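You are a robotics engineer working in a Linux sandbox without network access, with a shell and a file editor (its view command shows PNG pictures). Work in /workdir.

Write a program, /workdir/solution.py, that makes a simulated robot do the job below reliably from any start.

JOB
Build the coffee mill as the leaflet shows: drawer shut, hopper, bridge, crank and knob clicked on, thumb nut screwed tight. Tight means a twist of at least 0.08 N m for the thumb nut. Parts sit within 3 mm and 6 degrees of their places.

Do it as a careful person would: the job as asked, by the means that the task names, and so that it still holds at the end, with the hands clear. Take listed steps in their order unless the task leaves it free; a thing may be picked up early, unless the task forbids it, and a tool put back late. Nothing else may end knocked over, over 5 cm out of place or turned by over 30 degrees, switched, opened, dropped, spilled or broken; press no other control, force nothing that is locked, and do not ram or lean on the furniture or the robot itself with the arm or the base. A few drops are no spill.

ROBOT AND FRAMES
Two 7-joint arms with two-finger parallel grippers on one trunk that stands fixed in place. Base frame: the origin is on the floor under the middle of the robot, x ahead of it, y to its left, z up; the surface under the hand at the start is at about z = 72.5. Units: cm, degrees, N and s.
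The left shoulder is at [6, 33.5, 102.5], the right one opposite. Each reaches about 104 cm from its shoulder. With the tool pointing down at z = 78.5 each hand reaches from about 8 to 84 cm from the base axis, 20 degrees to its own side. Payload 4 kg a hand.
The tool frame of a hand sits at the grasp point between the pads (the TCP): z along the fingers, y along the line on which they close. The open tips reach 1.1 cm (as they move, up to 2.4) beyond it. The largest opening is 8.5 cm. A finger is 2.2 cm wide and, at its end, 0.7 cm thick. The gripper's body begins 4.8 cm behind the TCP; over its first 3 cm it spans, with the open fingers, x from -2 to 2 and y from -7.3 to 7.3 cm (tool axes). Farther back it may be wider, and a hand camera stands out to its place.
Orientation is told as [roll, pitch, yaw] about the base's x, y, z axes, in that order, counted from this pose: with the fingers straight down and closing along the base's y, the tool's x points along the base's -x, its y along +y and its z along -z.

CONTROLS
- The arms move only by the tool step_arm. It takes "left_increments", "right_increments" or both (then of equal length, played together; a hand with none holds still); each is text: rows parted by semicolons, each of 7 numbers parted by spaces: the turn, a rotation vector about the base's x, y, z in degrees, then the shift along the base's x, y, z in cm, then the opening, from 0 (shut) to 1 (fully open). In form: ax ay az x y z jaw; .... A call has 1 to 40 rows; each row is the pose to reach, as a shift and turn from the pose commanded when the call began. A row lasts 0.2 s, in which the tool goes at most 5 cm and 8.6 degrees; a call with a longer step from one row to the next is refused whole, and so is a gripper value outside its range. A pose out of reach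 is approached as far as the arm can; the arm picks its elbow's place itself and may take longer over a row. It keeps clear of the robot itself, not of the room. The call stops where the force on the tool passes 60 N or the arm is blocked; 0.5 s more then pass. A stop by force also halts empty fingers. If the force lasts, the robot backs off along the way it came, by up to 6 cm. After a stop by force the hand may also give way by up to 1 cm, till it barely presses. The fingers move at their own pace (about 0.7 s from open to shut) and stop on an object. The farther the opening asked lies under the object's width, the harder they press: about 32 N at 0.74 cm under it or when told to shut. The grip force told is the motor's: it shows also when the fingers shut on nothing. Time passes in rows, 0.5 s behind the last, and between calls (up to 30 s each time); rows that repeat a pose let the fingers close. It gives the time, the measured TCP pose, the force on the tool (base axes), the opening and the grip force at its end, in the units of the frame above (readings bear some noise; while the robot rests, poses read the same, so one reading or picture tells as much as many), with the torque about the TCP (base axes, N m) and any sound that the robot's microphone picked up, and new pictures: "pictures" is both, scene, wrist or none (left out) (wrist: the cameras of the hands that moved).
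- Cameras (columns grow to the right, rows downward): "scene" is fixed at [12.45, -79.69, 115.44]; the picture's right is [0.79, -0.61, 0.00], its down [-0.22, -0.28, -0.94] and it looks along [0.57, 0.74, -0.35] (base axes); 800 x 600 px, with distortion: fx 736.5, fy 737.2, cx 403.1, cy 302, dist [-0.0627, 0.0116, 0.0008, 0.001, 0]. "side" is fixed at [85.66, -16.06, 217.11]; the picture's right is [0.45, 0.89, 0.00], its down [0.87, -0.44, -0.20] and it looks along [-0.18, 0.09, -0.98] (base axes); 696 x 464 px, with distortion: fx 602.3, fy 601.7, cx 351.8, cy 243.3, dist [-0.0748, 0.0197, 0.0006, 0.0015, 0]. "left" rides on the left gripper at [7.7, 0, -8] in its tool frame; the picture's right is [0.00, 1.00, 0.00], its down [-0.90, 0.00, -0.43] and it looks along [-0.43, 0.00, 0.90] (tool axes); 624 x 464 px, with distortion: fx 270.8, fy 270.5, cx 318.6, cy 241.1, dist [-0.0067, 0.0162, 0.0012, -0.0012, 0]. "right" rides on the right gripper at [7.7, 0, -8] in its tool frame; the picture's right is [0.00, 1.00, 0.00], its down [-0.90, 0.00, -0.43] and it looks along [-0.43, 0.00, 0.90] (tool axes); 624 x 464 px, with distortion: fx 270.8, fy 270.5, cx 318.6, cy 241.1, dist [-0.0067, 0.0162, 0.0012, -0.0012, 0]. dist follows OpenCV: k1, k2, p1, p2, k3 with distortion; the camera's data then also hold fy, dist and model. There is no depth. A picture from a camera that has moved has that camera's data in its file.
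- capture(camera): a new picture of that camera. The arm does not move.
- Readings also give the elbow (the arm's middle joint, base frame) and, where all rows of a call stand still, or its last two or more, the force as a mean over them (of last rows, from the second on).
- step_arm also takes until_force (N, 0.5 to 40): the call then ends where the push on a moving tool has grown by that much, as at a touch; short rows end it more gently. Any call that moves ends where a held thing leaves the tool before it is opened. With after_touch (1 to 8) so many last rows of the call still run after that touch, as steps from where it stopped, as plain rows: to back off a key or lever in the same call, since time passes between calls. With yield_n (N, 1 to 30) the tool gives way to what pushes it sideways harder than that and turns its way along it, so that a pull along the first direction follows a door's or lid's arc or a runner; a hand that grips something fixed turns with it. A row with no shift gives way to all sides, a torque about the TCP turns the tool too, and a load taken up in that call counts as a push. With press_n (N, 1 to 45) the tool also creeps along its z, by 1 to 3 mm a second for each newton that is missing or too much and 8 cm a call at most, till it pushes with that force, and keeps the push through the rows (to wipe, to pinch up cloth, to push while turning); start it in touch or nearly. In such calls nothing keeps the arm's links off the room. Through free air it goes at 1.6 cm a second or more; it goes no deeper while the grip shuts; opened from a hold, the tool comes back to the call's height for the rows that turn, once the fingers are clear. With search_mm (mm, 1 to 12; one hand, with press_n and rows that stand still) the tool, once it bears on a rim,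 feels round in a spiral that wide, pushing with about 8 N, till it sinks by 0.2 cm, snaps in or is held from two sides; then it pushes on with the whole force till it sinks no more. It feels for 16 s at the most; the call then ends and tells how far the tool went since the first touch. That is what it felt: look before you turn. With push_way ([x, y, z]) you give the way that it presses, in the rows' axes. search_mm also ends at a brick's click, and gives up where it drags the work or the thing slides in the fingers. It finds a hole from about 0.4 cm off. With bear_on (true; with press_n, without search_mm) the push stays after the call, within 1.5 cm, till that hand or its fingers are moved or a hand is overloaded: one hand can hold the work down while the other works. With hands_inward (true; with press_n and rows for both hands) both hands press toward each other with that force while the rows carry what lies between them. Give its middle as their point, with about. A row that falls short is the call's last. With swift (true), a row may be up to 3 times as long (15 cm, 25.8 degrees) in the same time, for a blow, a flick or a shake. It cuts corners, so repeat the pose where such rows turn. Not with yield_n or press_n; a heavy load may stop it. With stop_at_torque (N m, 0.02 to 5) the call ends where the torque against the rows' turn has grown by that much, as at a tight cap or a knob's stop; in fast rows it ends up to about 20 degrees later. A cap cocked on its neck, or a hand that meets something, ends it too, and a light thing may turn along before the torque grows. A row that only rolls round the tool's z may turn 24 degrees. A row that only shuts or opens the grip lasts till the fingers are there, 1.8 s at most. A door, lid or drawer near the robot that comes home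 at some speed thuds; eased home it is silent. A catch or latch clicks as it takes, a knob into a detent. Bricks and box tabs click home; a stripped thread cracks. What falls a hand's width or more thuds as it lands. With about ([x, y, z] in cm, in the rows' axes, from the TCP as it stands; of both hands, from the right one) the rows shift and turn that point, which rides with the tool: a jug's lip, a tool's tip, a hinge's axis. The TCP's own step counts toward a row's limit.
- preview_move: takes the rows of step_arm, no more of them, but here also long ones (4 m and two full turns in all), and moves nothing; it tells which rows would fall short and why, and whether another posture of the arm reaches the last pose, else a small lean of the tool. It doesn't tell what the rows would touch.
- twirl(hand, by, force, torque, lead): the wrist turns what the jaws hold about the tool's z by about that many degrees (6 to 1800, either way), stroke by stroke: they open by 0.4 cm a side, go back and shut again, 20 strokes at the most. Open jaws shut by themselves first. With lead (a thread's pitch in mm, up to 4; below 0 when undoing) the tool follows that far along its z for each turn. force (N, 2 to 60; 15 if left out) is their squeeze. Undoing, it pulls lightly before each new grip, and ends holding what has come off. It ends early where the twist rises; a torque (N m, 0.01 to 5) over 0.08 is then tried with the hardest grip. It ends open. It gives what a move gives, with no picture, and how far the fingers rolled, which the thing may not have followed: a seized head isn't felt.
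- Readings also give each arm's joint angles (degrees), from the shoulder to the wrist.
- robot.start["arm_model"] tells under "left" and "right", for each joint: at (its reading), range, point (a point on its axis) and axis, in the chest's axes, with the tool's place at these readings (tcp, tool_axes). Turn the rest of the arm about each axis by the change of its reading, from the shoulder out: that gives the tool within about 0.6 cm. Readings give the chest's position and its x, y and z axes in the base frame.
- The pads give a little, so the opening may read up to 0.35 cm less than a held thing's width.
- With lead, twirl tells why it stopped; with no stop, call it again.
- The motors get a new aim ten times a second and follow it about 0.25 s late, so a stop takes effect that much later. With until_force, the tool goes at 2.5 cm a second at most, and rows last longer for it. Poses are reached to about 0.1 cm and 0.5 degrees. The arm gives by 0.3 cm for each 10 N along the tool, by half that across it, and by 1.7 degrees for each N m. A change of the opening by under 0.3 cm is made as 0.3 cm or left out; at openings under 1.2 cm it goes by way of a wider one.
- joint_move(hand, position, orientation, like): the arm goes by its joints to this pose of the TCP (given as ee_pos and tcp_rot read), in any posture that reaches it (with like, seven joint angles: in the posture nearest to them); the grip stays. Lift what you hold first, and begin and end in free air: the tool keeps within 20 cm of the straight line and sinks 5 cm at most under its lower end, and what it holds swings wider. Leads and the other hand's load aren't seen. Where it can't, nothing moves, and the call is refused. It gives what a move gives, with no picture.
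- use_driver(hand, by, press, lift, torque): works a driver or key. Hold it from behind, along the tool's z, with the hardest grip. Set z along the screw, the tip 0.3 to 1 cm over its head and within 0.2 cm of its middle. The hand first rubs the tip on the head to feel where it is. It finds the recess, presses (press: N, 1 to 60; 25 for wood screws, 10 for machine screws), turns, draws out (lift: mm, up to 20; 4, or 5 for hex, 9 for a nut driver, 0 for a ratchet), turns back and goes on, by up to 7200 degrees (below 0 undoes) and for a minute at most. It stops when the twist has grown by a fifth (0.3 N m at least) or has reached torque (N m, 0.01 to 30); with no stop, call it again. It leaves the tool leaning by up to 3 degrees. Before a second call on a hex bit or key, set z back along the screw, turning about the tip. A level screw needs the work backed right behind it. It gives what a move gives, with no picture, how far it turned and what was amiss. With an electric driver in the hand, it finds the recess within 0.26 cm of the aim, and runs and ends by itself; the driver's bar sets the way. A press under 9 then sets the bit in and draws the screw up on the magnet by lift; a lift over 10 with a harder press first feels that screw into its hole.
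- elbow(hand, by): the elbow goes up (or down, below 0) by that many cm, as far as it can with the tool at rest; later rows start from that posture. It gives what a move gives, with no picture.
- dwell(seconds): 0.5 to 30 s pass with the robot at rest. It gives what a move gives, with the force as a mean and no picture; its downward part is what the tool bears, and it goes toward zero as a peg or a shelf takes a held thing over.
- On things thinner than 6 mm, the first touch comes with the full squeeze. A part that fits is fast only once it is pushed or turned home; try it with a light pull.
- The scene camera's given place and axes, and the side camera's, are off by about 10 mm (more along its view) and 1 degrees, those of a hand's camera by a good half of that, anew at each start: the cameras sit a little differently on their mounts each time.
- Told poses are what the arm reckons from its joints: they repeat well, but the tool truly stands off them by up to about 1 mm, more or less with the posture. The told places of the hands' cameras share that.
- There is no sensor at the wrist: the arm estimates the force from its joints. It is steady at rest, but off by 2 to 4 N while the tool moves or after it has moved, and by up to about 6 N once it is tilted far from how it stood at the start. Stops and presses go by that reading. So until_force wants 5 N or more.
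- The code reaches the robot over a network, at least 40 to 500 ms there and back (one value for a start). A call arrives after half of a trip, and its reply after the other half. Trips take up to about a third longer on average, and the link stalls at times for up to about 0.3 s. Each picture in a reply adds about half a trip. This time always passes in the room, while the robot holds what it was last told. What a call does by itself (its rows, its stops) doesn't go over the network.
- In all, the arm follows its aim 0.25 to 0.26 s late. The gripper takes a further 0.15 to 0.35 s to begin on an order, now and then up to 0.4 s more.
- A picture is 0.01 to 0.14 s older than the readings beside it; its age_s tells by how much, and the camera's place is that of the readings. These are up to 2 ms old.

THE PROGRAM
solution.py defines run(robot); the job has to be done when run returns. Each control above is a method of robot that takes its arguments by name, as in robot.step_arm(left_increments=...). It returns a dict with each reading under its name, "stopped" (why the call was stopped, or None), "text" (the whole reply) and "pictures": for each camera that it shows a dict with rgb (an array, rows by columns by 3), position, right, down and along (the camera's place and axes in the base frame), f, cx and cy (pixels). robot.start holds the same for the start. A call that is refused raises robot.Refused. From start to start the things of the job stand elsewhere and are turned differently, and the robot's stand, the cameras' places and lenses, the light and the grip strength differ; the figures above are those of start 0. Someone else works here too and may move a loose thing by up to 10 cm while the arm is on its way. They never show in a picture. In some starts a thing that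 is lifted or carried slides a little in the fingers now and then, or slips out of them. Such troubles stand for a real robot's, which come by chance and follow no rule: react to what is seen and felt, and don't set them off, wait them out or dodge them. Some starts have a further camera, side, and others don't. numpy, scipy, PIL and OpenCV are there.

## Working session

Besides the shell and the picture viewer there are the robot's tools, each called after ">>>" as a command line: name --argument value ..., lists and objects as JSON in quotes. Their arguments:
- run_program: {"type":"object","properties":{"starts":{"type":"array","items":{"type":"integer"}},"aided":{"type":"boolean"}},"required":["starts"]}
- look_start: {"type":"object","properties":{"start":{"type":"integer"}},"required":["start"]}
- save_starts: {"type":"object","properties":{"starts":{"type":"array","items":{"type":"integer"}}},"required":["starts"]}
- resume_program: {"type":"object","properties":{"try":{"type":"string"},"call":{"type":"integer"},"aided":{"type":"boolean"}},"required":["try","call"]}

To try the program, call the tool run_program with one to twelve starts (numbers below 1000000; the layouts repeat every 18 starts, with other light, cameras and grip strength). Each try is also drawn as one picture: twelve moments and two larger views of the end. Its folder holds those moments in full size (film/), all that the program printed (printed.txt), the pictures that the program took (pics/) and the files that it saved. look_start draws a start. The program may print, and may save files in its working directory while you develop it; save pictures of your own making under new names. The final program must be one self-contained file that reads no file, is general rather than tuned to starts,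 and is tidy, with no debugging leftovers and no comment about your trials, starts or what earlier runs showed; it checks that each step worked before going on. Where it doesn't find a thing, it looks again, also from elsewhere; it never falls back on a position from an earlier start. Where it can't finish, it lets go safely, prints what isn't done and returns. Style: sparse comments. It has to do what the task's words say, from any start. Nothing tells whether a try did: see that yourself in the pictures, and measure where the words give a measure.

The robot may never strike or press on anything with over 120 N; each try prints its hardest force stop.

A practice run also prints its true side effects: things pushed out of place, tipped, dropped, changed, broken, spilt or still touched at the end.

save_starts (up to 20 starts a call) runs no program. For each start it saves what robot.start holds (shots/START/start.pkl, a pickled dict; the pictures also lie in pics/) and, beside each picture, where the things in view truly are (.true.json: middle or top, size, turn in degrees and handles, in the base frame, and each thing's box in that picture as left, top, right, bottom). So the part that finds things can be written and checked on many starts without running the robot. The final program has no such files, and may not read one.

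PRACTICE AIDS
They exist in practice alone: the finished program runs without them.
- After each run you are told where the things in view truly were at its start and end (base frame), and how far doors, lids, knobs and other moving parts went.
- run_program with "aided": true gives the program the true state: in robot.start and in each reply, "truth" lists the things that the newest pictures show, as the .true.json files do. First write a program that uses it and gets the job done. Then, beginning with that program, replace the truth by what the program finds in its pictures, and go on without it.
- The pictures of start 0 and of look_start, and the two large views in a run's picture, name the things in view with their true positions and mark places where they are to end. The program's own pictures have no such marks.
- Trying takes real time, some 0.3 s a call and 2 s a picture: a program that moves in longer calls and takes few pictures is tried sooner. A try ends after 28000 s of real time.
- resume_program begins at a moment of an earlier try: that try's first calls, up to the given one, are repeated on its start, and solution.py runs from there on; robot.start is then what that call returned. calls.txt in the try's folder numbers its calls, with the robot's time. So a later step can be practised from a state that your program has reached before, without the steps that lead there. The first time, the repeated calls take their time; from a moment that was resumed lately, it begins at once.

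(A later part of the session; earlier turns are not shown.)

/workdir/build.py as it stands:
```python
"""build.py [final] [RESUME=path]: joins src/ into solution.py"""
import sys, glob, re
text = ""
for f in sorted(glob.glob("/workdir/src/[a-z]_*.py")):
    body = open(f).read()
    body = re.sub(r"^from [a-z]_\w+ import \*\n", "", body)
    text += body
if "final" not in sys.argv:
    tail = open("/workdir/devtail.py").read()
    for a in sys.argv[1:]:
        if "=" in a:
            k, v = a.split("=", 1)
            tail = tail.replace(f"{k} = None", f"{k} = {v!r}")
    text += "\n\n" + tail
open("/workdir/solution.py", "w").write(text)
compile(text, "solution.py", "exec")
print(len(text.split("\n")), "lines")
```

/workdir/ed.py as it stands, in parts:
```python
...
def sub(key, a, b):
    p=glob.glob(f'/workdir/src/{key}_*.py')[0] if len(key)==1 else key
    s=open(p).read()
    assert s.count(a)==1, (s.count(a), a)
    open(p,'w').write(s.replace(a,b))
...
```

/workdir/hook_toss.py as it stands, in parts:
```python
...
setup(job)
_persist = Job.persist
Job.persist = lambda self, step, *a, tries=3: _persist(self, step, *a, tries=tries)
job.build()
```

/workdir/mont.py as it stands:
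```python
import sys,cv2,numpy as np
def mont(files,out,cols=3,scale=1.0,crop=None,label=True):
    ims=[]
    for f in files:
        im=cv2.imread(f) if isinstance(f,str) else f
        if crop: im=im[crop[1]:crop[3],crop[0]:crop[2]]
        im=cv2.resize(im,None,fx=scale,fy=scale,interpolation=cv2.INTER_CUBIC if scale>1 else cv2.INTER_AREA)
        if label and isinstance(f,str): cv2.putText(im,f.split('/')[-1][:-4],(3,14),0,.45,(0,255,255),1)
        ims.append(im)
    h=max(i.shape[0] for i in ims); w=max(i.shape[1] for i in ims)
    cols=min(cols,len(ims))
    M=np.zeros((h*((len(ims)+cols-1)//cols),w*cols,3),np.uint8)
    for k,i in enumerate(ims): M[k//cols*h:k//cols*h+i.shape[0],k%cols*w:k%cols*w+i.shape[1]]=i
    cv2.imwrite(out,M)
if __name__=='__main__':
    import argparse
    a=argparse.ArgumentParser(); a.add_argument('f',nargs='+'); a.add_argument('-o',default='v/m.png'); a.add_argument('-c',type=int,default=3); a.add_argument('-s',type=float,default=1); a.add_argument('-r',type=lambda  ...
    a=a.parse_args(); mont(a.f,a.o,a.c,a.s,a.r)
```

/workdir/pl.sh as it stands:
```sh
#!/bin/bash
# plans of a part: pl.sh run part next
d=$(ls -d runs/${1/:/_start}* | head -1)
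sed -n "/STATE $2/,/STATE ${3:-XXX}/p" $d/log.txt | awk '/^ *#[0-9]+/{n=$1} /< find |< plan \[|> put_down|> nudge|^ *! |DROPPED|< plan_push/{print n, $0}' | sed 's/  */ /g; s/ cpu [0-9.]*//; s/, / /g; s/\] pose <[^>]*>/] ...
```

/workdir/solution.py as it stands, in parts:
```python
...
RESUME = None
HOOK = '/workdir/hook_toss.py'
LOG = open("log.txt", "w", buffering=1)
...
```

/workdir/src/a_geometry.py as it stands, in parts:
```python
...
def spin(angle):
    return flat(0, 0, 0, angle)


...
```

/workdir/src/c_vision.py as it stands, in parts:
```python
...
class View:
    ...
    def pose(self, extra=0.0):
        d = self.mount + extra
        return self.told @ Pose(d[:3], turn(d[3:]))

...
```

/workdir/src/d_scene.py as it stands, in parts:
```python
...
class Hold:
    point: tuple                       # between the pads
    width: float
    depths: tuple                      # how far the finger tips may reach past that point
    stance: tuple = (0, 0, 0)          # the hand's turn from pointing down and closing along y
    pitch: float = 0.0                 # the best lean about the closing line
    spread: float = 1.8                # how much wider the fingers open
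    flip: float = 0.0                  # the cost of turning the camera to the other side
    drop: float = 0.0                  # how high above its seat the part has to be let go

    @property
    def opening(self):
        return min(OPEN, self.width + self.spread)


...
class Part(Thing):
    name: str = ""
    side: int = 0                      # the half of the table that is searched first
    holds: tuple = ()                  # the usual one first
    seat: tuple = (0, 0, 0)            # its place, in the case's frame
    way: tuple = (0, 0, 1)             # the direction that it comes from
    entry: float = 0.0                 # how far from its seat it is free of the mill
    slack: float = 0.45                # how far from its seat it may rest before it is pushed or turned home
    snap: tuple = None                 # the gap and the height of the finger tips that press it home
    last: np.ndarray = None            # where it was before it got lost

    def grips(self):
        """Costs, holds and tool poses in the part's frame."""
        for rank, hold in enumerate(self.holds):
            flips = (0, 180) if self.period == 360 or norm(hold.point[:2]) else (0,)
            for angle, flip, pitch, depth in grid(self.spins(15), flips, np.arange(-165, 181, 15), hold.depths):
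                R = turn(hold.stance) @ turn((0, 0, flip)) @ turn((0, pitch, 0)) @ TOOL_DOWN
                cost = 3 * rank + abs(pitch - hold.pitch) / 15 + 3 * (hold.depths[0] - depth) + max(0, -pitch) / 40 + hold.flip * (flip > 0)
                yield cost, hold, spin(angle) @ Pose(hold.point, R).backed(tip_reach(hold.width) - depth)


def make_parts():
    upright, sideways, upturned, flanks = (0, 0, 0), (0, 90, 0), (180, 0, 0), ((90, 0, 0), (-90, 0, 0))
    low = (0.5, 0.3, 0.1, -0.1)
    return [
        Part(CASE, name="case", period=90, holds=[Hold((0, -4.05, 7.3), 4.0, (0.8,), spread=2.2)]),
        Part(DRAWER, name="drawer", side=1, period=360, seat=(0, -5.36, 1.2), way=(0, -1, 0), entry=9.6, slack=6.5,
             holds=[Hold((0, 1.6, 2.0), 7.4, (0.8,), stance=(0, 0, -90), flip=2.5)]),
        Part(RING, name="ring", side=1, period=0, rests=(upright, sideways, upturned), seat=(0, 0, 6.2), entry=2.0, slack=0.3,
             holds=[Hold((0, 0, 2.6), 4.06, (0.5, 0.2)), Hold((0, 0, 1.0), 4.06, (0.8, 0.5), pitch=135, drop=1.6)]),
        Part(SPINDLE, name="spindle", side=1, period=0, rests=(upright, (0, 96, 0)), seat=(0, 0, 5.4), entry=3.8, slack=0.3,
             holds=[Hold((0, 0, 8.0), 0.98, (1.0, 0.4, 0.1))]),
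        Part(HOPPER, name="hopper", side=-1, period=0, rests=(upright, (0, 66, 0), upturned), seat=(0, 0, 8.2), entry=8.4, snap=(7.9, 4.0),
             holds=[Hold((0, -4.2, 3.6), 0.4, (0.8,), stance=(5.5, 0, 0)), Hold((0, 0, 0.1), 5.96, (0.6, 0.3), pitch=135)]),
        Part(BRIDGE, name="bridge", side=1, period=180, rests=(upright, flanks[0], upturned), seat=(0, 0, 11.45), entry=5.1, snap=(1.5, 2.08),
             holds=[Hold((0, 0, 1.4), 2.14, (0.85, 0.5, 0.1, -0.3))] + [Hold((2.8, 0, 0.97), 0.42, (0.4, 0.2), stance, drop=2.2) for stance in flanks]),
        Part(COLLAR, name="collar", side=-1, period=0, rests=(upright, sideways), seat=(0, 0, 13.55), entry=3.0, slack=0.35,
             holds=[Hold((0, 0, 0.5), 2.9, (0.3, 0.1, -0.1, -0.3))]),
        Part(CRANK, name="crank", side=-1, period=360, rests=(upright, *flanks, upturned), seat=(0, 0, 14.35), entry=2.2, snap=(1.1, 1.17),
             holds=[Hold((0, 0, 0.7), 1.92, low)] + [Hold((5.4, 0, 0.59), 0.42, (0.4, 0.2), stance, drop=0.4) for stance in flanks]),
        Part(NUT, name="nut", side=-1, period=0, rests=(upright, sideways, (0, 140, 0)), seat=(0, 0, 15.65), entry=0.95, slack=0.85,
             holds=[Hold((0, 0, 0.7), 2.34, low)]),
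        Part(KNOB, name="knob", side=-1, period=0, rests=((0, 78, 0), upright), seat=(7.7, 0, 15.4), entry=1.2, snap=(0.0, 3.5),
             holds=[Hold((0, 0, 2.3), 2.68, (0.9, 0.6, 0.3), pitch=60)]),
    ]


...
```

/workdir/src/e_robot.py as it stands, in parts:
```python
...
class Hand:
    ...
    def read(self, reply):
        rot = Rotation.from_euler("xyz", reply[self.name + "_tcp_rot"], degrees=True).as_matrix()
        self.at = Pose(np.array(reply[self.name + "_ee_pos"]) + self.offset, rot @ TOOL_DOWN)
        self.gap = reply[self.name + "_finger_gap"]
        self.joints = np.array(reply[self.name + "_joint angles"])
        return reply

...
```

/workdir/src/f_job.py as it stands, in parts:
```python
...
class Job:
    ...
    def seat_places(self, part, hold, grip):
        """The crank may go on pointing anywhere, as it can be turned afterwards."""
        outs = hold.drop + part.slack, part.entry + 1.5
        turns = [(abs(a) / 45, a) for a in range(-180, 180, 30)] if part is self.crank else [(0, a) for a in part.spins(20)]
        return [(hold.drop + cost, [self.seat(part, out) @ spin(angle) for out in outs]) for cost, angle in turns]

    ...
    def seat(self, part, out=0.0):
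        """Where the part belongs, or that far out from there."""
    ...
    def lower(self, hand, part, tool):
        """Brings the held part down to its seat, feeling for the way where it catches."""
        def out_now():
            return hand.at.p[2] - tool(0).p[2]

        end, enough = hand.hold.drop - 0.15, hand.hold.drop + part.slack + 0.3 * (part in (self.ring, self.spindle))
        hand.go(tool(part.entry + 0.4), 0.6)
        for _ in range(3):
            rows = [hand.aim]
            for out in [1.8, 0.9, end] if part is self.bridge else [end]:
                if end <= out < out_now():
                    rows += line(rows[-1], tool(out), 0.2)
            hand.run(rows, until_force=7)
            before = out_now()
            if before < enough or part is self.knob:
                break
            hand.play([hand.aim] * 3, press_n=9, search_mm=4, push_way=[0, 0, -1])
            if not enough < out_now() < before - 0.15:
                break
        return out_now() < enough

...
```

>>> run_program --starts '[80,85]' --aided true

```text
start 80: the program ran to its end; ended at 0 s after 0 calls; force stops 0; side effects: none; picture: runs/043_start80/film.png
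truly, at the start (base frame, cm): coffee mill case middle [53.8, -2.9, 76.6], turned -168.0 degrees; grounds drawer middle [48.4, 18.5, 75.5], turned 114.0 degrees; burr ring middle [68.1, 29.3, 74.8], turned -32.0 degrees; burr spindle middle [63.4, 18.0, 79.1], turned -92.0 degrees; notched collar middle [46.3, -40.1, 73.7], turned -59.0 degrees; bean hopper middle [41.2, -18.1, 75.2], turned 53.0 degrees; bearing bridge middle [51.4, 32.2, 74.3], turned -150.0 degrees; mill crank middle [39.8, -29.0, 74.4], turned -13.0 degrees; thumb nut middle [73.2, -24.6, 73.4], turned 38.0 degrees; crank knob middle [63.4, -20.3, 74.0], turned 16.0 degrees; cream prep board middle [53.6, 23.8, 73.4], turned -92.0 degrees; green prep board middle [51.4, -31.0, 72.9], turned -96.0 degrees; coffee mill leaflet middle [83.9, 7.4, 85.8], turned -92.0 degrees
truly, at the end (base frame, cm): coffee mill case middle [53.8, -2.9, 76.6], turned -168.0 degrees; grounds drawer middle [48.4, 18.5, 75.5], turned 114.0 degrees; burr ring middle [68.1, 29.3, 74.8], turned -32.0 degrees; burr spindle middle [63.4, 18.0, 79.1], turned -92.0 degrees; notched collar middle [46.3, -40.1, 73.7], turned -59.0 degrees; bean hopper middle [41.2, -18.1, 75.2], turned 53.0 degrees; bearing bridge middle [51.4, 32.2, 74.3], turned -150.0 degrees; mill crank middle [39.8, -29.0, 74.4], turned -13.0 degrees; thumb nut middle [73.2, -24.6, 73.4], turned 38.0 degrees; crank knob middle [63.4, -20.3, 74.0], turned 16.0 degrees; cream prep board middle [53.6, 23.8, 73.4], turned -92.0 degrees; green prep board middle [51.4, -31.0, 72.9], turned -96.0 degrees; coffee mill leaflet middle [83.9, 7.4, 85.8], turned -92.0 degrees
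Traceback (most recent call last):
  File "solution.py", line 1687, in run
    exec(open(HOOK).read(), globals(), {"job": job})
    ~~~~^^^^^^^^^^^^^^^^^^^^^^^^^^^^^^^^^^^^^^^^^^^^
  File "<string>", line 36, in <module>
  File "solution.py", line 1484, in build
    if self.persist(self.take_stock, tries=3) and self.persist(self.place_case):
       ~~~~~~~~~~~~^^^^^^^^^^^^^^^^^^^^^^^^^^
  File "<string>", line 35, in <lambda>
NameError: name '_persist' is not defined

calls 0 t 0 cpu 0

start 85: the program ran to its end; ended at 0 s after 0 calls; force stops 0; side effects: none; picture: runs/043_start85/film.png
truly, at the start (base frame, cm): coffee mill case middle [54.4, 0.1, 76.6], turned 22.0 degrees; grounds drawer middle [47.4, 20.5, 75.5], turned -100.0 degrees; burr ring middle [56.4, 37.1, 74.8], turned -71.0 degrees; burr spindle middle [57.0, 23.4, 79.1], turned -86.0 degrees; notched collar middle [62.7, -32.8, 73.4], turned 109.0 degrees; bean hopper middle [59.5, -16.3, 75.3], turned -34.0 degrees; bearing bridge middle [47.5, 35.5, 74.0], turned 116.0 degrees; mill crank middle [38.5, -36.0, 74.1], turned -99.0 degrees; thumb nut middle [38.2, -14.1, 74.2], turned -152.0 degrees; crank knob middle [57.0, -35.6, 73.7], turned -87.0 degrees; green prep board middle [46.0, -23.2, 72.9], turned -86.0 degrees; coffee mill leaflet middle [82.5, -8.3, 85.8], turned -93.0 degrees; cream prep board middle [46.7, 28.2, 73.4], turned -86.0 degrees; green beaker middle [68.0, -45.5, 76.9], turned -90.0 degrees; yellow beaker middle [58.5, -50.0, 76.9], turned -90.0 degrees
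truly, at the end (base frame, cm): coffee mill case middle [54.4, 0.1, 76.6], turned 22.0 degrees; grounds drawer middle [47.4, 20.5, 75.5], turned -100.0 degrees; burr ring middle [56.4, 37.1, 74.8], turned -71.0 degrees; burr spindle middle [57.0, 23.4, 79.1], turned -86.0 degrees; notched collar middle [62.7, -32.8, 73.4], turned 109.0 degrees; bean hopper middle [59.5, -16.3, 75.3], turned -34.0 degrees; bearing bridge middle [47.5, 35.5, 74.0], turned 116.0 degrees; mill crank middle [38.5, -36.0, 74.1], turned -99.0 degrees; thumb nut middle [38.2, -14.1, 74.2], turned -152.0 degrees; crank knob middle [57.0, -35.6, 73.7], turned -87.0 degrees; green prep board middle [46.0, -23.2, 72.9], turned -86.0 degrees; coffee mill leaflet middle [82.5, -8.3, 85.8], turned -93.0 degrees; cream prep board middle [46.7, 28.2, 73.4], turned -86.0 degrees; green beaker middle [68.0, -45.5, 76.9], turned -90.0 degrees; yellow beaker middle [58.5, -50.0, 76.9], turned -90.0 degrees
Traceback (most recent call last):
  File "solution.py", line 1687, in run
    exec(open(HOOK).read(), globals(), {"job": job})
    ~~~~^^^^^^^^^^^^^^^^^^^^^^^^^^^^^^^^^^^^^^^^^^^^
  File "<string>", line 36, in <module>
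  File "solution.py", line 1484, in build
    if self.persist(self.take_stock, tries=3) and self.persist(self.place_case):
       ~~~~~~~~~~~~^^^^^^^^^^^^^^^^^^^^^^^^^^
  File "<string>", line 35, in <lambda>
NameError: name '_persist' is not defined

calls 0 t 0 cpu 0
```

```bash
cd /workdir; cat ed.py; python - <<'E'
s=open('hook_toss.py').read()
s=s.replace("_persist = Job.persist\nJob.persist = lambda self, step, *a, tries=3: _persist(self, step, *a, tries=tries)","Job.persist = lambda self, step, *a, tries=3, _p=Job.persist: _p(self, step, *a, tries=tries)")
open('hook_toss.py','w').write(s)
from ed import *
sub('f','''        """The crank may go on pointing anywhere, as it can be turned afterwards."""
        outs =''','''        """The crank may point anywhere, as it can be turned afterwards. A ring on its side does not show which end is its top."""
        if part is self.ring and 45 < part.pose.tilt < 135:
            return []
        outs =''')
E
python build.py HOOK=/workdir/hook_toss.py; tail -3 hook_toss.py
```

```text
import glob
def sub(key, a, b):
    p=glob.glob(f'/workdir/src/{key}_*.py')[0] if len(key)==1 else key
    s=open(p).read()
    assert s.count(a)==1, (s.count(a), a)
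    open(p,'w').write(s.replace(a,b))
def method(key, name, text):
    """replaces a method (or function) by name"""
    import re
    p=glob.glob(f'/workdir/src/{key}_*.py')[0]
    s=open(p).read()
    m=list(re.finditer(rf'^( *)def {name}\(', s, re.M)); assert len(m)==1,(name,len(m))
    m=m[0]; ind=m.group(1)
    end=re.search(rf'\n\n+(?= {{0,{len(ind)}}}\S)', s[m.start():])
    stop=m.start()+end.start() if end else len(s.rstrip('\n'))
    open(p,'w').write(s[:m.start()]+text.strip('\n')+s[stop:])
1697 lines
setup(job)
Job.persist = lambda self, step, *a, tries=3, _p=Job.persist: _p(self, step, *a, tries=tries)
job.build()
```

>>> run_program --starts '[80,85]' --aided true

```text
start 80: the program ran to its end; ended at 2250 s after 850 calls; force stops 0; side effects: none; picture: runs/044_start80/film.png
truly, at the start (base frame, cm): coffee mill case middle [53.8, -2.9, 76.6], turned -168.0 degrees; grounds drawer middle [48.4, 18.5, 75.5], turned 114.0 degrees; burr ring middle [68.1, 29.3, 74.8], turned -32.0 degrees; burr spindle middle [63.4, 18.0, 79.1], turned -92.0 degrees; notched collar middle [46.3, -40.1, 73.7], turned -59.0 degrees; bean hopper middle [41.2, -18.1, 75.2], turned 53.0 degrees; bearing bridge middle [51.4, 32.2, 74.3], turned -150.0 degrees; mill crank middle [39.8, -29.0, 74.4], turned -13.0 degrees; thumb nut middle [73.2, -24.6, 73.4], turned 38.0 degrees; crank knob middle [63.4, -20.3, 74.0], turned 16.0 degrees; cream prep board middle [53.6, 23.8, 73.4], turned -92.0 degrees; green prep board middle [51.4, -31.0, 72.9], turned -96.0 degrees; coffee mill leaflet middle [83.9, 7.4, 85.8], turned -92.0 degrees
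truly, at the end (base frame, cm): coffee mill case middle [52.9, -0.9, 76.6], turned -90.0 degrees; grounds drawer middle [50.2, -0.9, 75.9], turned -90.0 degrees; burr ring middle [52.6, -0.9, 80.2], turned 161.0 degrees; burr spindle middle [52.6, -0.9, 83.5], turned -58.0 degrees; notched collar middle [52.6, -0.9, 86.5], turned 35.0 degrees; bean hopper middle [52.6, -0.9, 82.7], turned 45.0 degrees; bearing bridge middle [52.6, -0.9, 85.1], turned 90.0 degrees; mill crank middle [52.4, -4.8, 88.0], turned -92.0 degrees; thumb nut middle [52.6, -1.0, 89.1], turned 122.0 degrees; crank knob middle [52.3, -8.8, 89.6], turned -46.0 degrees; green prep board middle [51.4, -31.0, 72.9], turned -96.0 degrees; cream prep board middle [53.6, 23.8, 73.4], turned -92.0 degrees; yellow beaker middle [63.5, -55.0, 76.9], turned -90.0 degrees
Trouble: the hopper has moved.
Trouble: the bridge slipped out of the fingers.
The coffee mill is built.
calls 850 t 2250.3 cpu 459

start 85: the program ran to its end; ended at 1479 s after 696 calls; force stops 0; side effects: none; picture: runs/044_start85/film.png
truly, at the start (base frame, cm): coffee mill case middle [54.4, 0.1, 76.6], turned 22.0 degrees; grounds drawer middle [47.4, 20.5, 75.5], turned -100.0 degrees; burr ring middle [56.4, 37.1, 74.8], turned -71.0 degrees; burr spindle middle [57.0, 23.4, 79.1], turned -86.0 degrees; notched collar middle [62.7, -32.8, 73.4], turned 109.0 degrees; bean hopper middle [59.5, -16.3, 75.3], turned -34.0 degrees; bearing bridge middle [47.5, 35.5, 74.0], turned 116.0 degrees; mill crank middle [38.5, -36.0, 74.1], turned -99.0 degrees; thumb nut middle [38.2, -14.1, 74.2], turned -152.0 degrees; crank knob middle [57.0, -35.6, 73.7], turned -87.0 degrees; green prep board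 middle [46.0, -23.2, 72.9], turned -86.0 degrees; coffee mill leaflet middle [82.5, -8.3, 85.8], turned -93.0 degrees; cream prep board middle [46.7, 28.2, 73.4], turned -86.0 degrees; green beaker middle [68.0, -45.5, 76.9], turned -90.0 degrees; yellow beaker middle [58.5, -50.0, 76.9], turned -90.0 degrees
truly, at the end (base frame, cm): coffee mill case middle [49.9, 1.0, 76.6], turned -90.0 degrees; grounds drawer middle [47.2, 1.0, 75.9], turned -90.0 degrees; burr ring middle [49.7, 1.0, 80.2], turned -65.0 degrees; burr spindle middle [49.7, 1.0, 83.5], turned -36.0 degrees; notched collar middle [62.7, -32.8, 73.4], turned 109.0 degrees; bean hopper middle [49.6, 1.0, 82.7], turned 127.0 degrees; bearing bridge middle [48.2, 27.8, 74.3], turned -34.0 degrees; mill crank middle [38.5, -36.0, 74.1], turned -99.0 degrees; thumb nut middle [38.2, -14.1, 74.2], turned -152.0 degrees; crank knob middle [57.0, -35.6, 73.7], turned -87.0 degrees; cream prep board middle [46.7, 28.2, 73.4], turned -86.0 degrees; yellow beaker middle [58.5, -50.0, 76.9], turned -90.0 degrees; green prep board middle [46.0, -23.2, 72.9], turned -86.0 degrees; yellow beaker lid middle [57.5, -60.5, 73.5], turned -90.0 degrees; green beaker middle [68.0, -45.5, 76.9], turned -90.0 degrees
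Trouble: the bridge slipped out of the fingers.
Trouble: the bridge cannot be taken as it lies.
Trouble: the bridge cannot be taken as it lies.
Not done: bridge, collar, crank, nut, knob
calls 696 t 1478.8 cpu 356
```

```bash
cd /workdir; ./pl.sh 044:80 ring knob; echo; ./pl.sh 044:85 ring
```

```text
#122 < find pose <68.05 29.38 73.17 y-7.0 t0.6> ERR [-0.07 0.08 -0.13] tilt 1/0
#122 < plan [left ring H4.06 <0.00 0.00 4.34 y0.0 t180.0> <61.81 25.95 77.89 y73.1 t80.9>]
#128 > put_down left <61.81 25.95 77.89 y73.1 t80.9>
#144 < find pose <62.01 24.68 73.19 y9.6 t0.4> ERR [-0.11 0.08 -0.11] tilt 0/0
#144 < plan [left ring H4.06 <0.00 0.00 4.34 y0.0 t180.0> <61.65 25.94 78.99 y-3.1 t88.9>]
#150 > put_down left <61.65 25.94 78.99 y-3.1 t88.9>
#166 < find pose <60.75 24.83 73.20 y34.4 t0.6> ERR [-0.04 0.01 -0.1] tilt 1/0
#166 < plan [left ring H4.06 <0.00 0.00 4.34 y0.0 t180.0> <62.32 26.04 78.02 y50.7 t81.5>]
#172 > put_down left <62.32 26.04 78.02 y50.7 t81.5>
#176 DROPPED ring 90
#187 < find pose <61.31 26.61 75.35 y-167.5 t90.0> ERR [-0.01 0.05 -0.05] tilt 90/90
#187 < plan [left ring H4.06 <-0.22 0.84 4.10 y-75.0 t150.0> <61.82 27.43 73.30 y120.0 t0.0>]
#193 > put_down left <61.82 27.43 73.30 y120.0 t0.0>
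#209 < find pose <61.76 27.38 73.16 y26.5 t0.4> ERR [-0.05 0.09 -0.14] tilt 0/0
#209 < plan [left ring H4.06 <0.00 0.00 4.34 y0.0 t180.0> <52.44 -0.87 79.00 y30.1 t0.0>]
#232 < find pose <63.39 18.05 73.48 y13.6 t0.3> ERR [-0.04 0.05 -0.04] tilt 0/0
#232 < plan [left spindle H0.98 <0.00 0.00 9.42 y0.0 t180.0> <52.55 -0.83 78.20 y50.2 t0.0>]
#257 < find pose <41.24 -18.50 72.99 y13.1 t14.5> ERR [0.02 0.11 -0.27] tilt 15/14
#257 < plan [right hopper H0.4 <0.00 -4.35 5.20 y180.0 t174.5> <54.12 -25.35 82.22 y162.7 t105.3>]
#263 > put_down right <54.12 -25.35 82.22 y162.7 t105.3>
#279 < find pose <52.27 -26.66 73.30 y13.1 t0.0> ERR [-0.03 0.14 0.0] tilt 0/0
#279 < plan [right hopper H0.4 <-4.21 -1.13 5.20 y105.0 t174.5> <53.61 -25.27 80.81 y-85.4 t101.0>]
#285 > put_down right <53.61 -25.27 80.81 y-85.4 t101.0>
#301 < find pose <55.83 -32.18 75.87 y-136.6 t63.0> ERR [-0.03 0.11 -0.02] tilt 63/63
#301 < plan [right hopper H5.96 <-1.21 -0.32 -0.24 y-165.0 t75.0> <55.06 -33.38 81.84 y-61.3 t179.3>]
#308 > put_down right <55.06 -33.38 81.84 y-61.3 t179.3>
#312 DROPPED hopper 180
#323 < find pose <55.09 -33.38 77.34 y137.4 t179.9> ERR [-0.01 0.12 0.04] tilt 180/180
#323 < plan [right hopper H5.96 <-0.00 -1.39 -0.70 y-90.0 t60.0> <55.06 -34.82 76.90 y0.0 t45.0>]
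#326 ! pick: the hopper has moved
#326 ! fetch: the hopper has moved
#326 ! mount: the hopper has moved
#347 < find pose <59.56 -27.75 77.34 y86.6 t179.9> ERR [-0.04 0.15 0.04] tilt 180/180
#347 < plan [right hopper H5.96 <-0.56 -0.97 -0.55 y-120.0 t60.0> <59.45 -31.57 75.88 y30.0 t60.0>]
#353 > put_down right <59.45 -31.57 75.88 y30.0 t60.0>
#370 < find pose <53.59 -32.82 75.77 y162.9 t61.6> ERR [0.13 0.1 0.02] tilt 62/61
#370 < plan [right hopper H0.4 <-1.53 -4.09 5.14 y-154.9 t164.0> <52.57 -0.79 81.15 y130.5 t0.0>]
#409 < find pose <51.32 32.23 73.30 y29.6 t0.0> ERR [-0.08 0.03 0.04] tilt 0/0
#409 < plan [left bridge H2.14 <0.00 0.00 2.95 y0.0 t180.0> <52.29 26.85 81.36 y175.9 t88.7>]
#415 > put_down left <52.29 26.85 81.36 y175.9 t88.7>
#432 < find pose <44.85 24.58 74.34 y170.6 t78.7> ERR [-0.11 -0.13 0.14] tilt 79/65
#432 < plan [left bridge H0.42 <-2.80 2.01 0.97 y-0.0 t90.0> <45.55 26.34 80.15 y66.1 t156.9>]
#438 > put_down left <45.55 26.34 80.15 y66.1 t156.9>
#455 < find pose <41.59 17.67 72.86 y-14.5 t4.5> ERR [-0.09 0.08 -0.11] tilt 4/5
#455 < plan [left bridge H2.14 <0.00 0.00 3.30 y0.0 t180.0> <46.08 20.89 79.91 y38.6 t88.6>]
#461 > put_down left <46.08 20.89 79.91 y38.6 t88.6>
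#462 ! put_down: the bridge slipped out of the fingers
#462 ! mount: the bridge slipped out of the fingers
#481 < find pose <41.98 18.69 72.89 y-11.7 t4.8> ERR [-0.1 0.09 -0.08] tilt 5/5
#481 < plan [left bridge H2.14 <0.00 0.00 3.30 y0.0 t180.0> <52.57 -0.75 84.40 y90.5 t0.0>]
#517 < find pose <46.29 -39.96 73.30 y-35.1 t0.0> ERR [-0.01 0.14 0.0] tilt 0/0
#517 < plan [right collar H2.9 <0.00 0.00 2.76 y0.0 t180.0> <50.81 -34.59 79.26 y-19.9 t85.0>]
#523 > put_down right <50.81 -34.59 79.26 y-19.9 t85.0>
#538 < find pose <50.53 -34.08 73.30 y-54.9 t0.0> ERR [0.03 0.12 0.0] tilt 0/0
#538 < plan [right collar H2.9 <0.00 0.00 2.76 y0.0 t180.0> <50.97 -34.59 79.49 y-73.8 t87.5>]
#544 > put_down right <50.97 -34.59 79.49 y-73.8 t87.5>
#559 < find pose <51.04 -33.15 73.30 y-5.4 t0.0> ERR [0.04 0.15 0.0] tilt 0/0
#559 < plan [right collar H2.9 <0.00 0.00 2.56 y0.0 t180.0> <50.85 -34.58 79.03 y-15.0 t88.0>]
#565 > put_down right <50.85 -34.58 79.03 y-15.0 t88.0>
#569 DROPPED collar 90
#581 < find pose <48.80 -34.93 74.73 y-109.9 t89.1> ERR [-0.06 0.08 0.04] tilt 89/90
#581 < plan [right collar H2.9 <-0.89 -0.51 2.28 y30.0 t150.0> <52.57 -0.85 86.40 y-69.8 t0.0>]
#604 < find pose <36.16 -28.07 73.37 y-12.6 t0.5> ERR [0.04 0.11 0.04] tilt 1/0
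#604 < plan [right crank H1.92 <0.00 0.00 2.61 y0.0 t180.0> <46.19 -29.39 82.42 y-142.1 t92.4>]
#610 > put_down right <46.19 -29.39 82.42 y-142.1 t92.4>
#626 < find pose <49.85 -33.22 74.26 y148.6 t89.2> ERR [-0.01 0.17 0.01] tilt 89/90
#626 < plan [right crank H0.42 <5.40 -2.01 0.59 y180.0 t90.0> <48.50 -33.99 80.63 y158.3 t161.4>]
#633 > put_down right <48.50 -33.99 80.63 y158.3 t161.4>
#648 < find pose <46.12 -34.79 73.30 y111.9 t0.0> ERR [0.02 0.1 0.0] tilt 0/0
#648 < plan [right crank H1.92 <-1.15 0.00 2.70 y180.0 t150.0> <43.88 -29.59 85.57 y86.1 t124.9>]
#654 > put_down right <43.88 -29.59 85.57 y86.1 t124.9>
#658 DROPPED crank 180
#670 < find pose <42.28 -22.54 74.65 y128.5 t172.8> ERR [-0.0 0.1 0.02] tilt 173/173
#670 < plan [right crank H1.92 <-0.60 0.00 -1.53 y180.0 t15.0> <43.75 -28.24 81.47 y90.0 t75.0>]
#676 > put_down right <43.75 -28.24 81.47 y90.0 t75.0>
#691 < find pose <43.01 -34.92 73.30 y85.0 t0.0> ERR [-0.06 0.13 0.0] tilt 0/0
#691 < plan [right crank H1.92 <0.00 0.00 2.61 y0.0 t180.0> <52.66 -0.85 87.30 y-89.5 t0.0>]
#728 < find pose <73.20 -24.48 72.50 y-42.2 t0.0> ERR [0.0 0.12 -0.01] tilt 0/0
#728 < plan [right nut H2.34 <0.00 0.00 2.59 y0.0 t180.0> <59.98 -29.14 78.31 y-68.4 t77.8>]
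#734 > put_down right <59.98 -29.14 78.31 y-68.4 t77.8>
#749 < find pose <60.56 -30.27 74.53 y-129.6 t90.7> ERR [0.01 0.15 0.02] tilt 91/90
#749 DROPPED nut 90
#753 < find pose <60.58 -30.32 74.42 y-104.2 t90.0> ERR [0.04 0.1 -0.08] tilt 90/90
#753 < plan [right nut H2.34 <-1.05 1.05 2.18 y-45.0 t135.0> <52.61 -0.87 89.00 y10.5 t0.0>]

#121 < find pose <56.38 37.21 73.16 y-12.0 t0.2> ERR [-0.02 0.1 -0.14] tilt 0/0
#121 < plan [left ring H4.06 <0.00 0.00 4.34 y0.0 t180.0> <39.84 26.67 76.72 y31.8 t75.3>]
#127 > put_down left <39.84 26.67 76.72 y31.8 t75.3>
#142 < find pose <42.56 29.96 75.43 y-100.3 t91.7> ERR [-0.04 0.14 -0.02] tilt 92/90
#142 DROPPED ring 90
#146 < find pose <42.56 29.94 75.46 y-109.8 t91.5> ERR [-0.03 0.11 0.02] tilt 91/90
#146 < plan [left ring H4.06 <-1.06 0.61 3.83 y150.0 t135.0> <40.77 27.78 73.30 y-90.0 t0.0>]
#152 > put_down left <40.77 27.78 73.30 y-90.0 t0.0>
#167 < find pose <40.82 27.71 76.35 y-171.5 t179.6> ERR [0.01 0.12 0.05] tilt 180/180
#167 < plan [left ring H4.06 <0.72 0.72 -0.02 y45.0 t45.0> <41.80 28.80 75.21 y0.0 t75.0>]
#173 > put_down left <41.80 28.80 75.21 y0.0 t75.0>
#188 < find pose <41.22 28.30 75.46 y-139.4 t90.2> ERR [-0.02 0.03 0.05] tilt 90/90
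#188 < plan [left ring H4.06 <-1.45 0.39 3.47 y165.0 t120.0> <40.77 27.78 73.30 y-120.0 t0.0>]
#194 > put_down left <40.77 27.78 73.30 y-120.0 t0.0>
#209 < find pose <40.85 27.68 73.18 y-23.7 t0.3> ERR [0.04 0.09 -0.12] tilt 0/0
#209 < plan [left ring H4.06 <0.00 0.00 4.34 y0.0 t180.0> <49.61 1.10 79.00 y-110.2 t0.0>]
#232 < find pose <57.09 23.46 73.50 y0.1 t0.2> ERR [0.07 0.06 -0.03] tilt 0/0
#232 < plan [left spindle H0.98 <0.00 0.00 9.42 y0.0 t180.0> <49.69 1.09 78.20 y49.9 t0.0>]
#258 < find pose <59.67 -16.29 73.30 y12.2 t0.0> ERR [0.17 0.01 -0.0] tilt 0/0
#258 < plan [right hopper H0.4 <-1.13 -4.21 5.20 y165.0 t174.5> <54.15 -16.73 78.05 y-139.2 t88.5>]
#264 > put_down right <54.15 -16.73 78.05 y-139.2 t88.5>
#280 < find pose <52.76 -15.32 73.10 y15.0 t0.8> ERR [0.19 -0.02 -0.2] tilt 1/0
#280 < plan [right hopper H0.4 <3.77 -2.18 5.20 y60.0 t174.5> <54.86 -16.97 78.87 y38.5 t91.9>]
#286 > put_down right <54.86 -16.97 78.87 y38.5 t91.9>
#304 < find pose <56.77 -19.70 73.30 y7.6 t0.0> ERR [0.17 0.0 0.0] tilt 0/0
#304 < plan [right hopper H0.4 <-3.77 -2.18 5.20 y120.0 t174.5> <53.49 -18.78 80.67 y-99.6 t88.8>]
#310 > put_down right <53.49 -18.78 80.67 y-99.6 t88.8>
#314 DROPPED hopper 90
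#325 < find pose <55.21 -20.72 73.30 y8.2 t0.0> ERR [0.22 -0.02 0.0] tilt 0/0
#325 < plan [right hopper H0.4 <4.21 -1.13 5.20 y75.0 t174.5> <49.70 1.06 81.15 y29.9 t0.0>]
#363 < find pose <47.51 35.49 72.92 y116.0 t6.0> ERR [0.04 0.09 -0.05] tilt 6/5
#363 < plan [left bridge H2.14 <-0.49 0.00 3.24 y0.0 t165.0> <48.92 31.34 78.12 y-155.8 t80.6>]
#369 > put_down left <48.92 31.34 78.12 y-155.8 t80.6>
#385 < find pose <49.28 30.97 73.30 y-168.4 t0.0> ERR [-0.02 0.07 0.04] tilt 0/0
#385 < plan [left bridge H2.14 <0.00 0.00 3.30 y0.0 t180.0> <49.27 31.05 78.07 y-39.6 t73.9>]
#391 > put_down left <49.27 31.05 78.07 y-39.6 t73.9>
#407 < find pose <49.60 31.35 74.28 y140.2 t89.5> ERR [0.07 0.05 -0.01] tilt 90/90
#407 DROPPED bridge 90
#411 < find pose <49.56 31.36 74.26 y140.3 t89.3> ERR [0.03 0.06 -0.03] tilt 89/90
#411 < plan [left bridge H0.42 <-2.80 2.01 0.97 y180.0 t90.0> <50.50 32.68 76.48 y0.0 t15.0>]
#417 > put_down left <50.50 32.68 76.48 y0.0 t15.0>
#419 ! put_down: the bridge slipped out of the fingers
#419 ! fetch: the bridge slipped out of the fingers
#419 ! mount: the bridge slipped out of the fingers
#436 < find pose <49.65 24.82 74.32 y162.9 t91.2> ERR [0.07 0.11 0.0] tilt 91/90
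#436 < plan [left bridge H0.42 <-2.80 2.01 0.97 y-0.0 t90.0> <49.02 28.74 75.14 y-30.0 t30.0>]
#442 > put_down left <49.02 28.74 75.14 y-30.0 t30.0>
#459 < find pose <48.78 28.59 74.31 y-32.6 t90.1> ERR [0.02 0.12 0.01] tilt 90/90
#459 < plan [left bridge H0.42 <-2.80 2.01 0.97 y-0.0 t90.0> <49.02 28.74 75.14 y-30.0 t30.0>]
#465 > put_down left <49.02 28.74 75.14 y-30.0 t30.0>
#481 < find pose <48.88 28.90 74.31 y-33.8 t90.5> ERR [0.09 0.14 -0.0] tilt 90/90
#481 < plan [left bridge H0.42 <-2.80 2.01 0.97 y-0.0 t90.0> <49.02 28.74 75.14 y-30.0 t30.0>]
#487 > put_down left <49.02 28.74 75.14 y-30.0 t30.0>
#503 < find pose <48.87 28.72 74.32 y-34.9 t90.4> ERR [0.07 0.07 0.01] tilt 90/90
#503 < plan [left bridge H0.42 <-2.80 2.01 0.97 y-0.0 t90.0> <49.02 28.74 75.14 y-30.0 t30.0>]
#509 > put_down left <49.02 28.74 75.14 y-30.0 t30.0>
#525 < find pose <48.75 28.53 74.34 y-32.4 t90.2> ERR [0.08 0.16 0.03] tilt 90/90
#525 < plan [left bridge H0.42 <-2.80 2.01 0.97 y-0.0 t90.0> <48.76 28.81 75.14 y0.0 t30.0>]
#531 > put_down left <48.76 28.81 75.14 y0.0 t30.0>
#547 < find pose <48.50 28.94 74.31 y-3.1 t89.6> ERR [0.04 0.1 0.02] tilt 90/90
#547 < plan [left bridge H0.42 <-2.80 2.01 0.97 y-0.0 t90.0> <49.02 28.74 75.14 y-30.0 t30.0>]
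#553 > put_down left <49.02 28.74 75.14 y-30.0 t30.0>
#557 ! fetch: the bridge cannot be taken as it lies
#557 ! mount: the bridge cannot be taken as it lies
#574 < find pose <48.90 28.92 74.30 y-33.8 t90.4> ERR [0.01 0.17 -0.01] tilt 90/90
#574 < plan [left bridge H0.42 <-2.80 2.21 0.97 y-0.0 t90.0> <49.02 28.74 75.14 y-30.0 t30.0>]
#580 > put_down left <49.02 28.74 75.14 y-30.0 t30.0>
#596 < find pose <48.82 28.64 74.27 y-34.6 t90.2> ERR [0.02 0.1 -0.03] tilt 90/90
#596 < plan [left bridge H0.42 <-2.80 2.01 0.97 y-0.0 t90.0> <49.02 28.74 75.14 y-30.0 t30.0>]
#602 > put_down left <49.02 28.74 75.14 y-30.0 t30.0>
#618 < find pose <48.85 28.87 74.34 y-34.7 t90.5> ERR [0.05 0.12 0.03] tilt 90/90
#618 < plan [left bridge H0.42 <-2.80 2.01 0.97 y-0.0 t90.0> <49.02 28.74 75.14 y-30.0 t30.0>]
#624 > put_down left <49.02 28.74 75.14 y-30.0 t30.0>
#640 < find pose <48.93 28.89 74.36 y-34.6 t91.0> ERR [0.04 0.13 0.04] tilt 91/90
#640 < plan [left bridge H0.42 <-2.80 2.01 0.97 y-0.0 t90.0> <48.76 28.81 75.14 y0.0 t30.0>]
#646 > put_down left <48.76 28.81 75.14 y0.0 t30.0>
#662 < find pose <48.63 28.75 74.44 y-2.8 t90.5> ERR [-0.03 0.11 0.13] tilt 90/90
#662 < plan [left bridge H0.42 <-2.80 2.01 0.97 y-0.0 t90.0> <49.02 28.74 75.14 y-30.0 t30.0>]
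#668 > put_down left <49.02 28.74 75.14 y-30.0 t30.0>
#684 < find pose <48.87 28.72 74.34 y-34.9 t90.5> ERR [0.06 0.08 0.03] tilt 90/90
#684 < plan [left bridge H0.42 <-2.80 2.01 0.97 y-0.0 t90.0> <49.02 28.74 75.14 y-30.0 t30.0>]
#690 > put_down left <49.02 28.74 75.14 y-30.0 t30.0>
#694 ! fetch: the bridge cannot be taken as it lies
#694 ! mount: the bridge cannot be taken as it lies
```

```bash
cd /workdir; grep -H "slipped\|has moved\|shifted" runs/0[2-4]*/printed.txt | grep -v "042_\|044_" | sed 's/runs.//; s/.printed.txt:Trouble//' | awk -F: '{a[$1]=a[$1] $2} END{for(k in a) print k, a[k]}' | sort | sed 's/ out of the fingers//g; s/ the / /g' | cut -c1-160; grep -n -A4 "#417 " runs/044_start85/log.txt | cut -c1-250; grep -n -A3 "#461 " runs/044_start80/log.txt | cut -c1-250; grep STATE runs/044_start85/log.txt
```

```text
033_start27  spindle slipped.
035_start54  collar slipped.
035_start55  drawer has moved. drawer has moved. drawer has moved. drawer has moved. drawer has moved. drawer has moved.
035_start56  collar slipped. crank slipped. knob slipped. knob slipped.
035_start57  ring slipped.
035_start58  case has moved. crank slipped.
035_start59  drawer has shifted in fingers.
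037_start76  drawer slipped. ring slipped. hopper slipped.
824:      #417 step_arm left 3  t=891.0 [52.36, 30.22, 77.69] [-0.8, -0.1, 140.2] F [-0.1, -1.3, -2.7] gap 0.47 
825-    < pick  pose <49.56 31.36 74.26 y140.3 t89.3> cpu 0.1
826-    > put_down left <50.50 32.68 76.48 y0.0 t15.0>
827-      #418 step_arm left 21  t=896.0 [49.14, 33.12, 79.24] [-28.2, -46.4, -53.4] F [-0.4, -1.9, -1.8] gap 0.47 
828-      #419 step_arm left 10  t=898.8 [47.73, 34.3, 79.87] [-75.2, -0.1, 0.0] F [-1.4, -0.9, -1.1] gap 0.0 STOP stopped in row 10 (left hand): the held thing left the tool; the commanded pose is now the measured one stopped in row 10 (left hand): 
895:    #461 step_arm left 3  t=1163.2 [41.37, 17.69, 77.64] [-0.6, 4.7, 165.7] F [0.3, 2.1, -2.0] gap 2.07 
896-  < pick  pose <41.59 17.67 72.86 y-14.5 t4.5> cpu 0.1
897-  > put_down left <46.08 20.89 79.91 y38.6 t88.6>
898-    #462 step_arm left 15  t=1165.0 [41.97, 17.69, 79.84] [-14.5, 11.7, 174.0] F [1.0, 1.5, -1.9] gap 0.0 STOP stopped in row 4 (left hand): the held thing left the tool; the commanded pose is now the measured one stopped in row 4 (left hand): th
STATE drawer at call 85
STATE ring at call 117
STATE spindle at call 228
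STATE hopper at call 251
STATE bridge at call 357
```

```bash
cd /workdir; cp -r src src_044; python - <<'E'
from ed import *
sub('d','''    drop: float = 0.0                  # how high above its seat the part has to be let go
''','')
sub('d','''    holds: tuple = ()                  # the usual one first''','''    holds: tuple = ()                  # the one that takes it to its seat, then one that sets it upright''')
sub('d',', pitch=135, drop=1.6)',', pitch=135)')
sub('d','''[Hold((0, 0, 1.4), 2.14, (0.85, 0.5, 0.1, -0.3))] + [Hold((2.8, 0, 0.97), 0.42, (0.4, 0.2), stance, drop=2.2) for stance in flanks]),''',
 '''[Hold((0, 0, 1.4), 2.14, (0.85, 0.5, 0.1, -0.3)), Hold((0, 0, 2.58), 2.14, (0.55, 0.35), (0, 0, 90), pitch=75)]),''')
sub('d','''[Hold((0, 0, 0.7), 1.92, low)] + [Hold((5.4, 0, 0.59), 0.42, (0.4, 0.2), stance, drop=0.4) for stance in flanks]),''',
 '''[Hold((0, 0, 0.7), 1.92, low), Hold((7.7, 0, 2.42), 0.64, (0.35, 0.2), (0, 0, 90), pitch=75)]),''')
sub('f','''        if part is self.ring and 45 < part.pose.tilt < 135:
            return []
        outs = hold.drop + part.slack, part.entry + 1.5
''','''        if hold is not part.holds[0] or part is self.ring and part.pose.tilt > 45:
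            return []
''')
sub('f','''[(hold.drop + cost, [self.seat(part, out) @ spin(angle) for out in outs]) for cost, angle in turns]''','''[(cost, [self.seat(part, out) @ spin(angle) for out in (part.slack, part.entry + 1.5)]) for cost, angle in turns]''')
sub('f','''end, enough = hand.hold.drop - 0.15, hand.hold.drop + part.slack + 0.3''','''end, enough = -0.15, part.slack + 0.3''')
E
grep -n "drop" src/*; cat mc.py; cat dev.py
```

```text
src/d_scene.py:107:        self.backdrop, self.supports = self.boards + [self.leaflet], self.boards + parts[:1]
src/d_scene.py:108:        self.things = self.backdrop + self.beakers + [self.socket] + parts
src/d_scene.py:147:        things = self.known([*skip, *self.backdrop])
src/d_scene.py:153:        shape, others = thing.shape, self.known([thing, *self.backdrop])
src/f_job.py:61:        for thing in scene.backdrop:
# Monte Carlo of the planner on random resting poses
from dev import *
import collections
rng=np.random.default_rng(int(sys.argv[2]) if len(sys.argv)>2 else 0)
def load(r,name):
    s=state(r,name); job=Job(FakeRobot(s['start']))
    things=job.scene.things if len(s['poses'])==len(job.scene.things) else job.scene.boards+[job.scene.socket]+job.parts
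    for t,p in zip(things,s['poses']): t.pose=p and Pose(*p)
    job.mill=[p for p in job.parts if p.name in s['mill']]
    return job
def sample(job,part):
    sc=job.scene; a=part.middle; b=job.case.pose.p
    for _ in range(500):
        p=a+(b-a)*rng.random()+rng.normal(0,4,3)
        rest=part.rests[rng.integers(len(part.rests))]
        pose=flat(*p[:2],sc.ground((*p[:2],73)),rng.uniform(0,360))@part.lying(rest)
        pts=pose@part.shape.points[::3]
        if sc.room(pts,[part]).min()>-0.03 and (pose.p[2]<73.2 or True): return pose,rest
if __name__=='__main__':
    for name in sys.argv[1].split(','):
        C=collections.Counter(); t0=time.time()
        for r in ('37:75','37:76','37:77','37:90'):
            for k in range(5):
                try: job=load(r,name)
                except FileNotFoundError: continue
                t1=time.time(); part=getattr(job,name); pose,rest=sample(job,part); part.pose=pose
                h=job.nearer(part.middle); hands=[h]+[job.other(h)]*int(abs(part.middle[1]-job.case.pose.p[1])<15)
                res=next((n for n,pl in (('seat',job.seat_places),('rest',job.rest_places)) for hh in hands if job.plan(hh,part,pl)),None)
                if not res: res='push' if job.plan_push(h,part) else 'NONE'
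                if res=='NONE': print('   none',r,pf(pose),job.case.pose.inv()@part.middle)
                C[(tuple(rest),res)]+=1
                if time.time()-t1>15: print('   slow',name,r,rest,res,round(time.time()-t1),job.case.pose.inv()@part.middle,flush=True)
        print(name,sorted(C.items()),round(time.time()-t0),flush=True)
import sys; sys.path[:0]=['/workdir/src','/workdir']
import pickle,glob,time
from f_job import *
from mont import mont
np.set_printoptions(precision=2,suppress=True,linewidth=200)
TRUE={'case':'coffee mill case','drawer':'grounds drawer','ring':'burr ring','spindle':'burr spindle','hopper':'bean hopper','bridge':'bearing bridge','collar':'notched collar','crank':'mill crank','nut':'thumb nut','knob':'crank knob'}
PARTS={p.name:p for p in make_parts()}
def rundir(r):
    r=str(r).split(':'); return sorted(glob.glob(f'/workdir/runs/{int(r[0]):03d}_start'+(r[1] if len(r)>1 else '*')))[0]
def state(r,name='drawer'): return pickle.load(open(f'{rundir(r)}/state_{name}.pkl','rb'))
def view(r,n,gap=None,src=None):
    d=pickle.load(open(f'{rundir(r)}/p{n:03d}.pkl','rb')); h,P=list(d['pictures'].items())[0]
    m=state(src or r)['hands'][h=='right'][0]
    v=View(P,m.copy(),gap if gap is not None else d['gap'] or 8.5); v.rgb=P['rgb']; v.truth={t['name']:t for t in d.get('truth') or []}; v.n=n; return v
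def draw(v,items,half=None,out=450,centre=None,mask=True):
    if items or centre is not None:
        px=v.project(items[0][1]@items[0][0].points) if items else None
        c=(px.min(0)+px.max(0))/2 if centre is None else v.project(np.array(centre))
        h=half or max(px.max(0)-px.min(0))*0.6+4
    else: c,h=np.array([312,232]),312
    if half==312: c=np.array([312,232])
    s=out/(2*h)
    M=np.array([[s,0,out/2-s*c[0]],[0,s,out/2-s*c[1]]])
    im=cv2.warpAffine(np.ascontiguousarray(v.rgb[:,:,::-1]),M,(out,out),flags=cv2.INTER_CUBIC)
    im=(255*(im/255.)**0.7).astype(np.uint8)
    if mask:
        m=cv2.warpAffine(v.clear,M,(out,out))>0.5
        cs,_=cv2.findContours(m.astype(np.uint8),cv2.RETR_LIST,cv2.CHAIN_APPROX_NONE); cv2.drawContours(im,cs,-1,(255,128,0),1)
    for shape,pose in items:
        idx,outer,px,n=v.outline(shape,pose)
        for q,o in zip(np.clip(px*s+M[:,2],-99,9999),outer):
            cv2.circle(im,(int(q[0]*16),int(q[1]*16)),16,(0,0,255) if o else (255,255,0),-1,cv2.LINE_AA,4)
    return im
def pf(v): return f"<{v.p[0]:.2f} {v.p[1]:.2f} {v.p[2]:.2f} y{v.yaw:.1f} t{v.tilt:.1f}>"
class FakeRobot:
    def __init__(s,start):
        s.start=dict(start); s.Refused=Exception
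        for n,y in (('left',42),('right',-42)):
            s.start.update({n+'_tcp_rot':[0,0,70*np.sign(y)],n+'_ee_pos':[36,y,105.5],n+'_finger_gap':8.5,n+'_joint angles':[-55.0, 20.0, -55.0, 100.0, 15.0, 75.0, 110.0]})
def rawview(r,n,mounts):
    d=pickle.load(open(f'{rundir(r)}/p{n:03d}.pkl','rb')); h,P=list(d['pictures'].items())[0]
    v=View(P,mounts[h=='right'],d['gap'] or 8.5); v.rgb=P['rgb']; v.truth={t['name']:t for t in d.get('truth') or []}; v.n=n; return v
def offline(r,name):
    s=pickle.load(open(f'{rundir(r)}/{name}.pkl','rb')); job=Job(FakeRobot(s['start']))
    for t,p in zip(job.scene.things,s['poses']): t.pose=p and Pose(*p)
    if 'mill' in s: job.mill=[p for p in job.parts if p.name in s['mill']]
    return job,s
```

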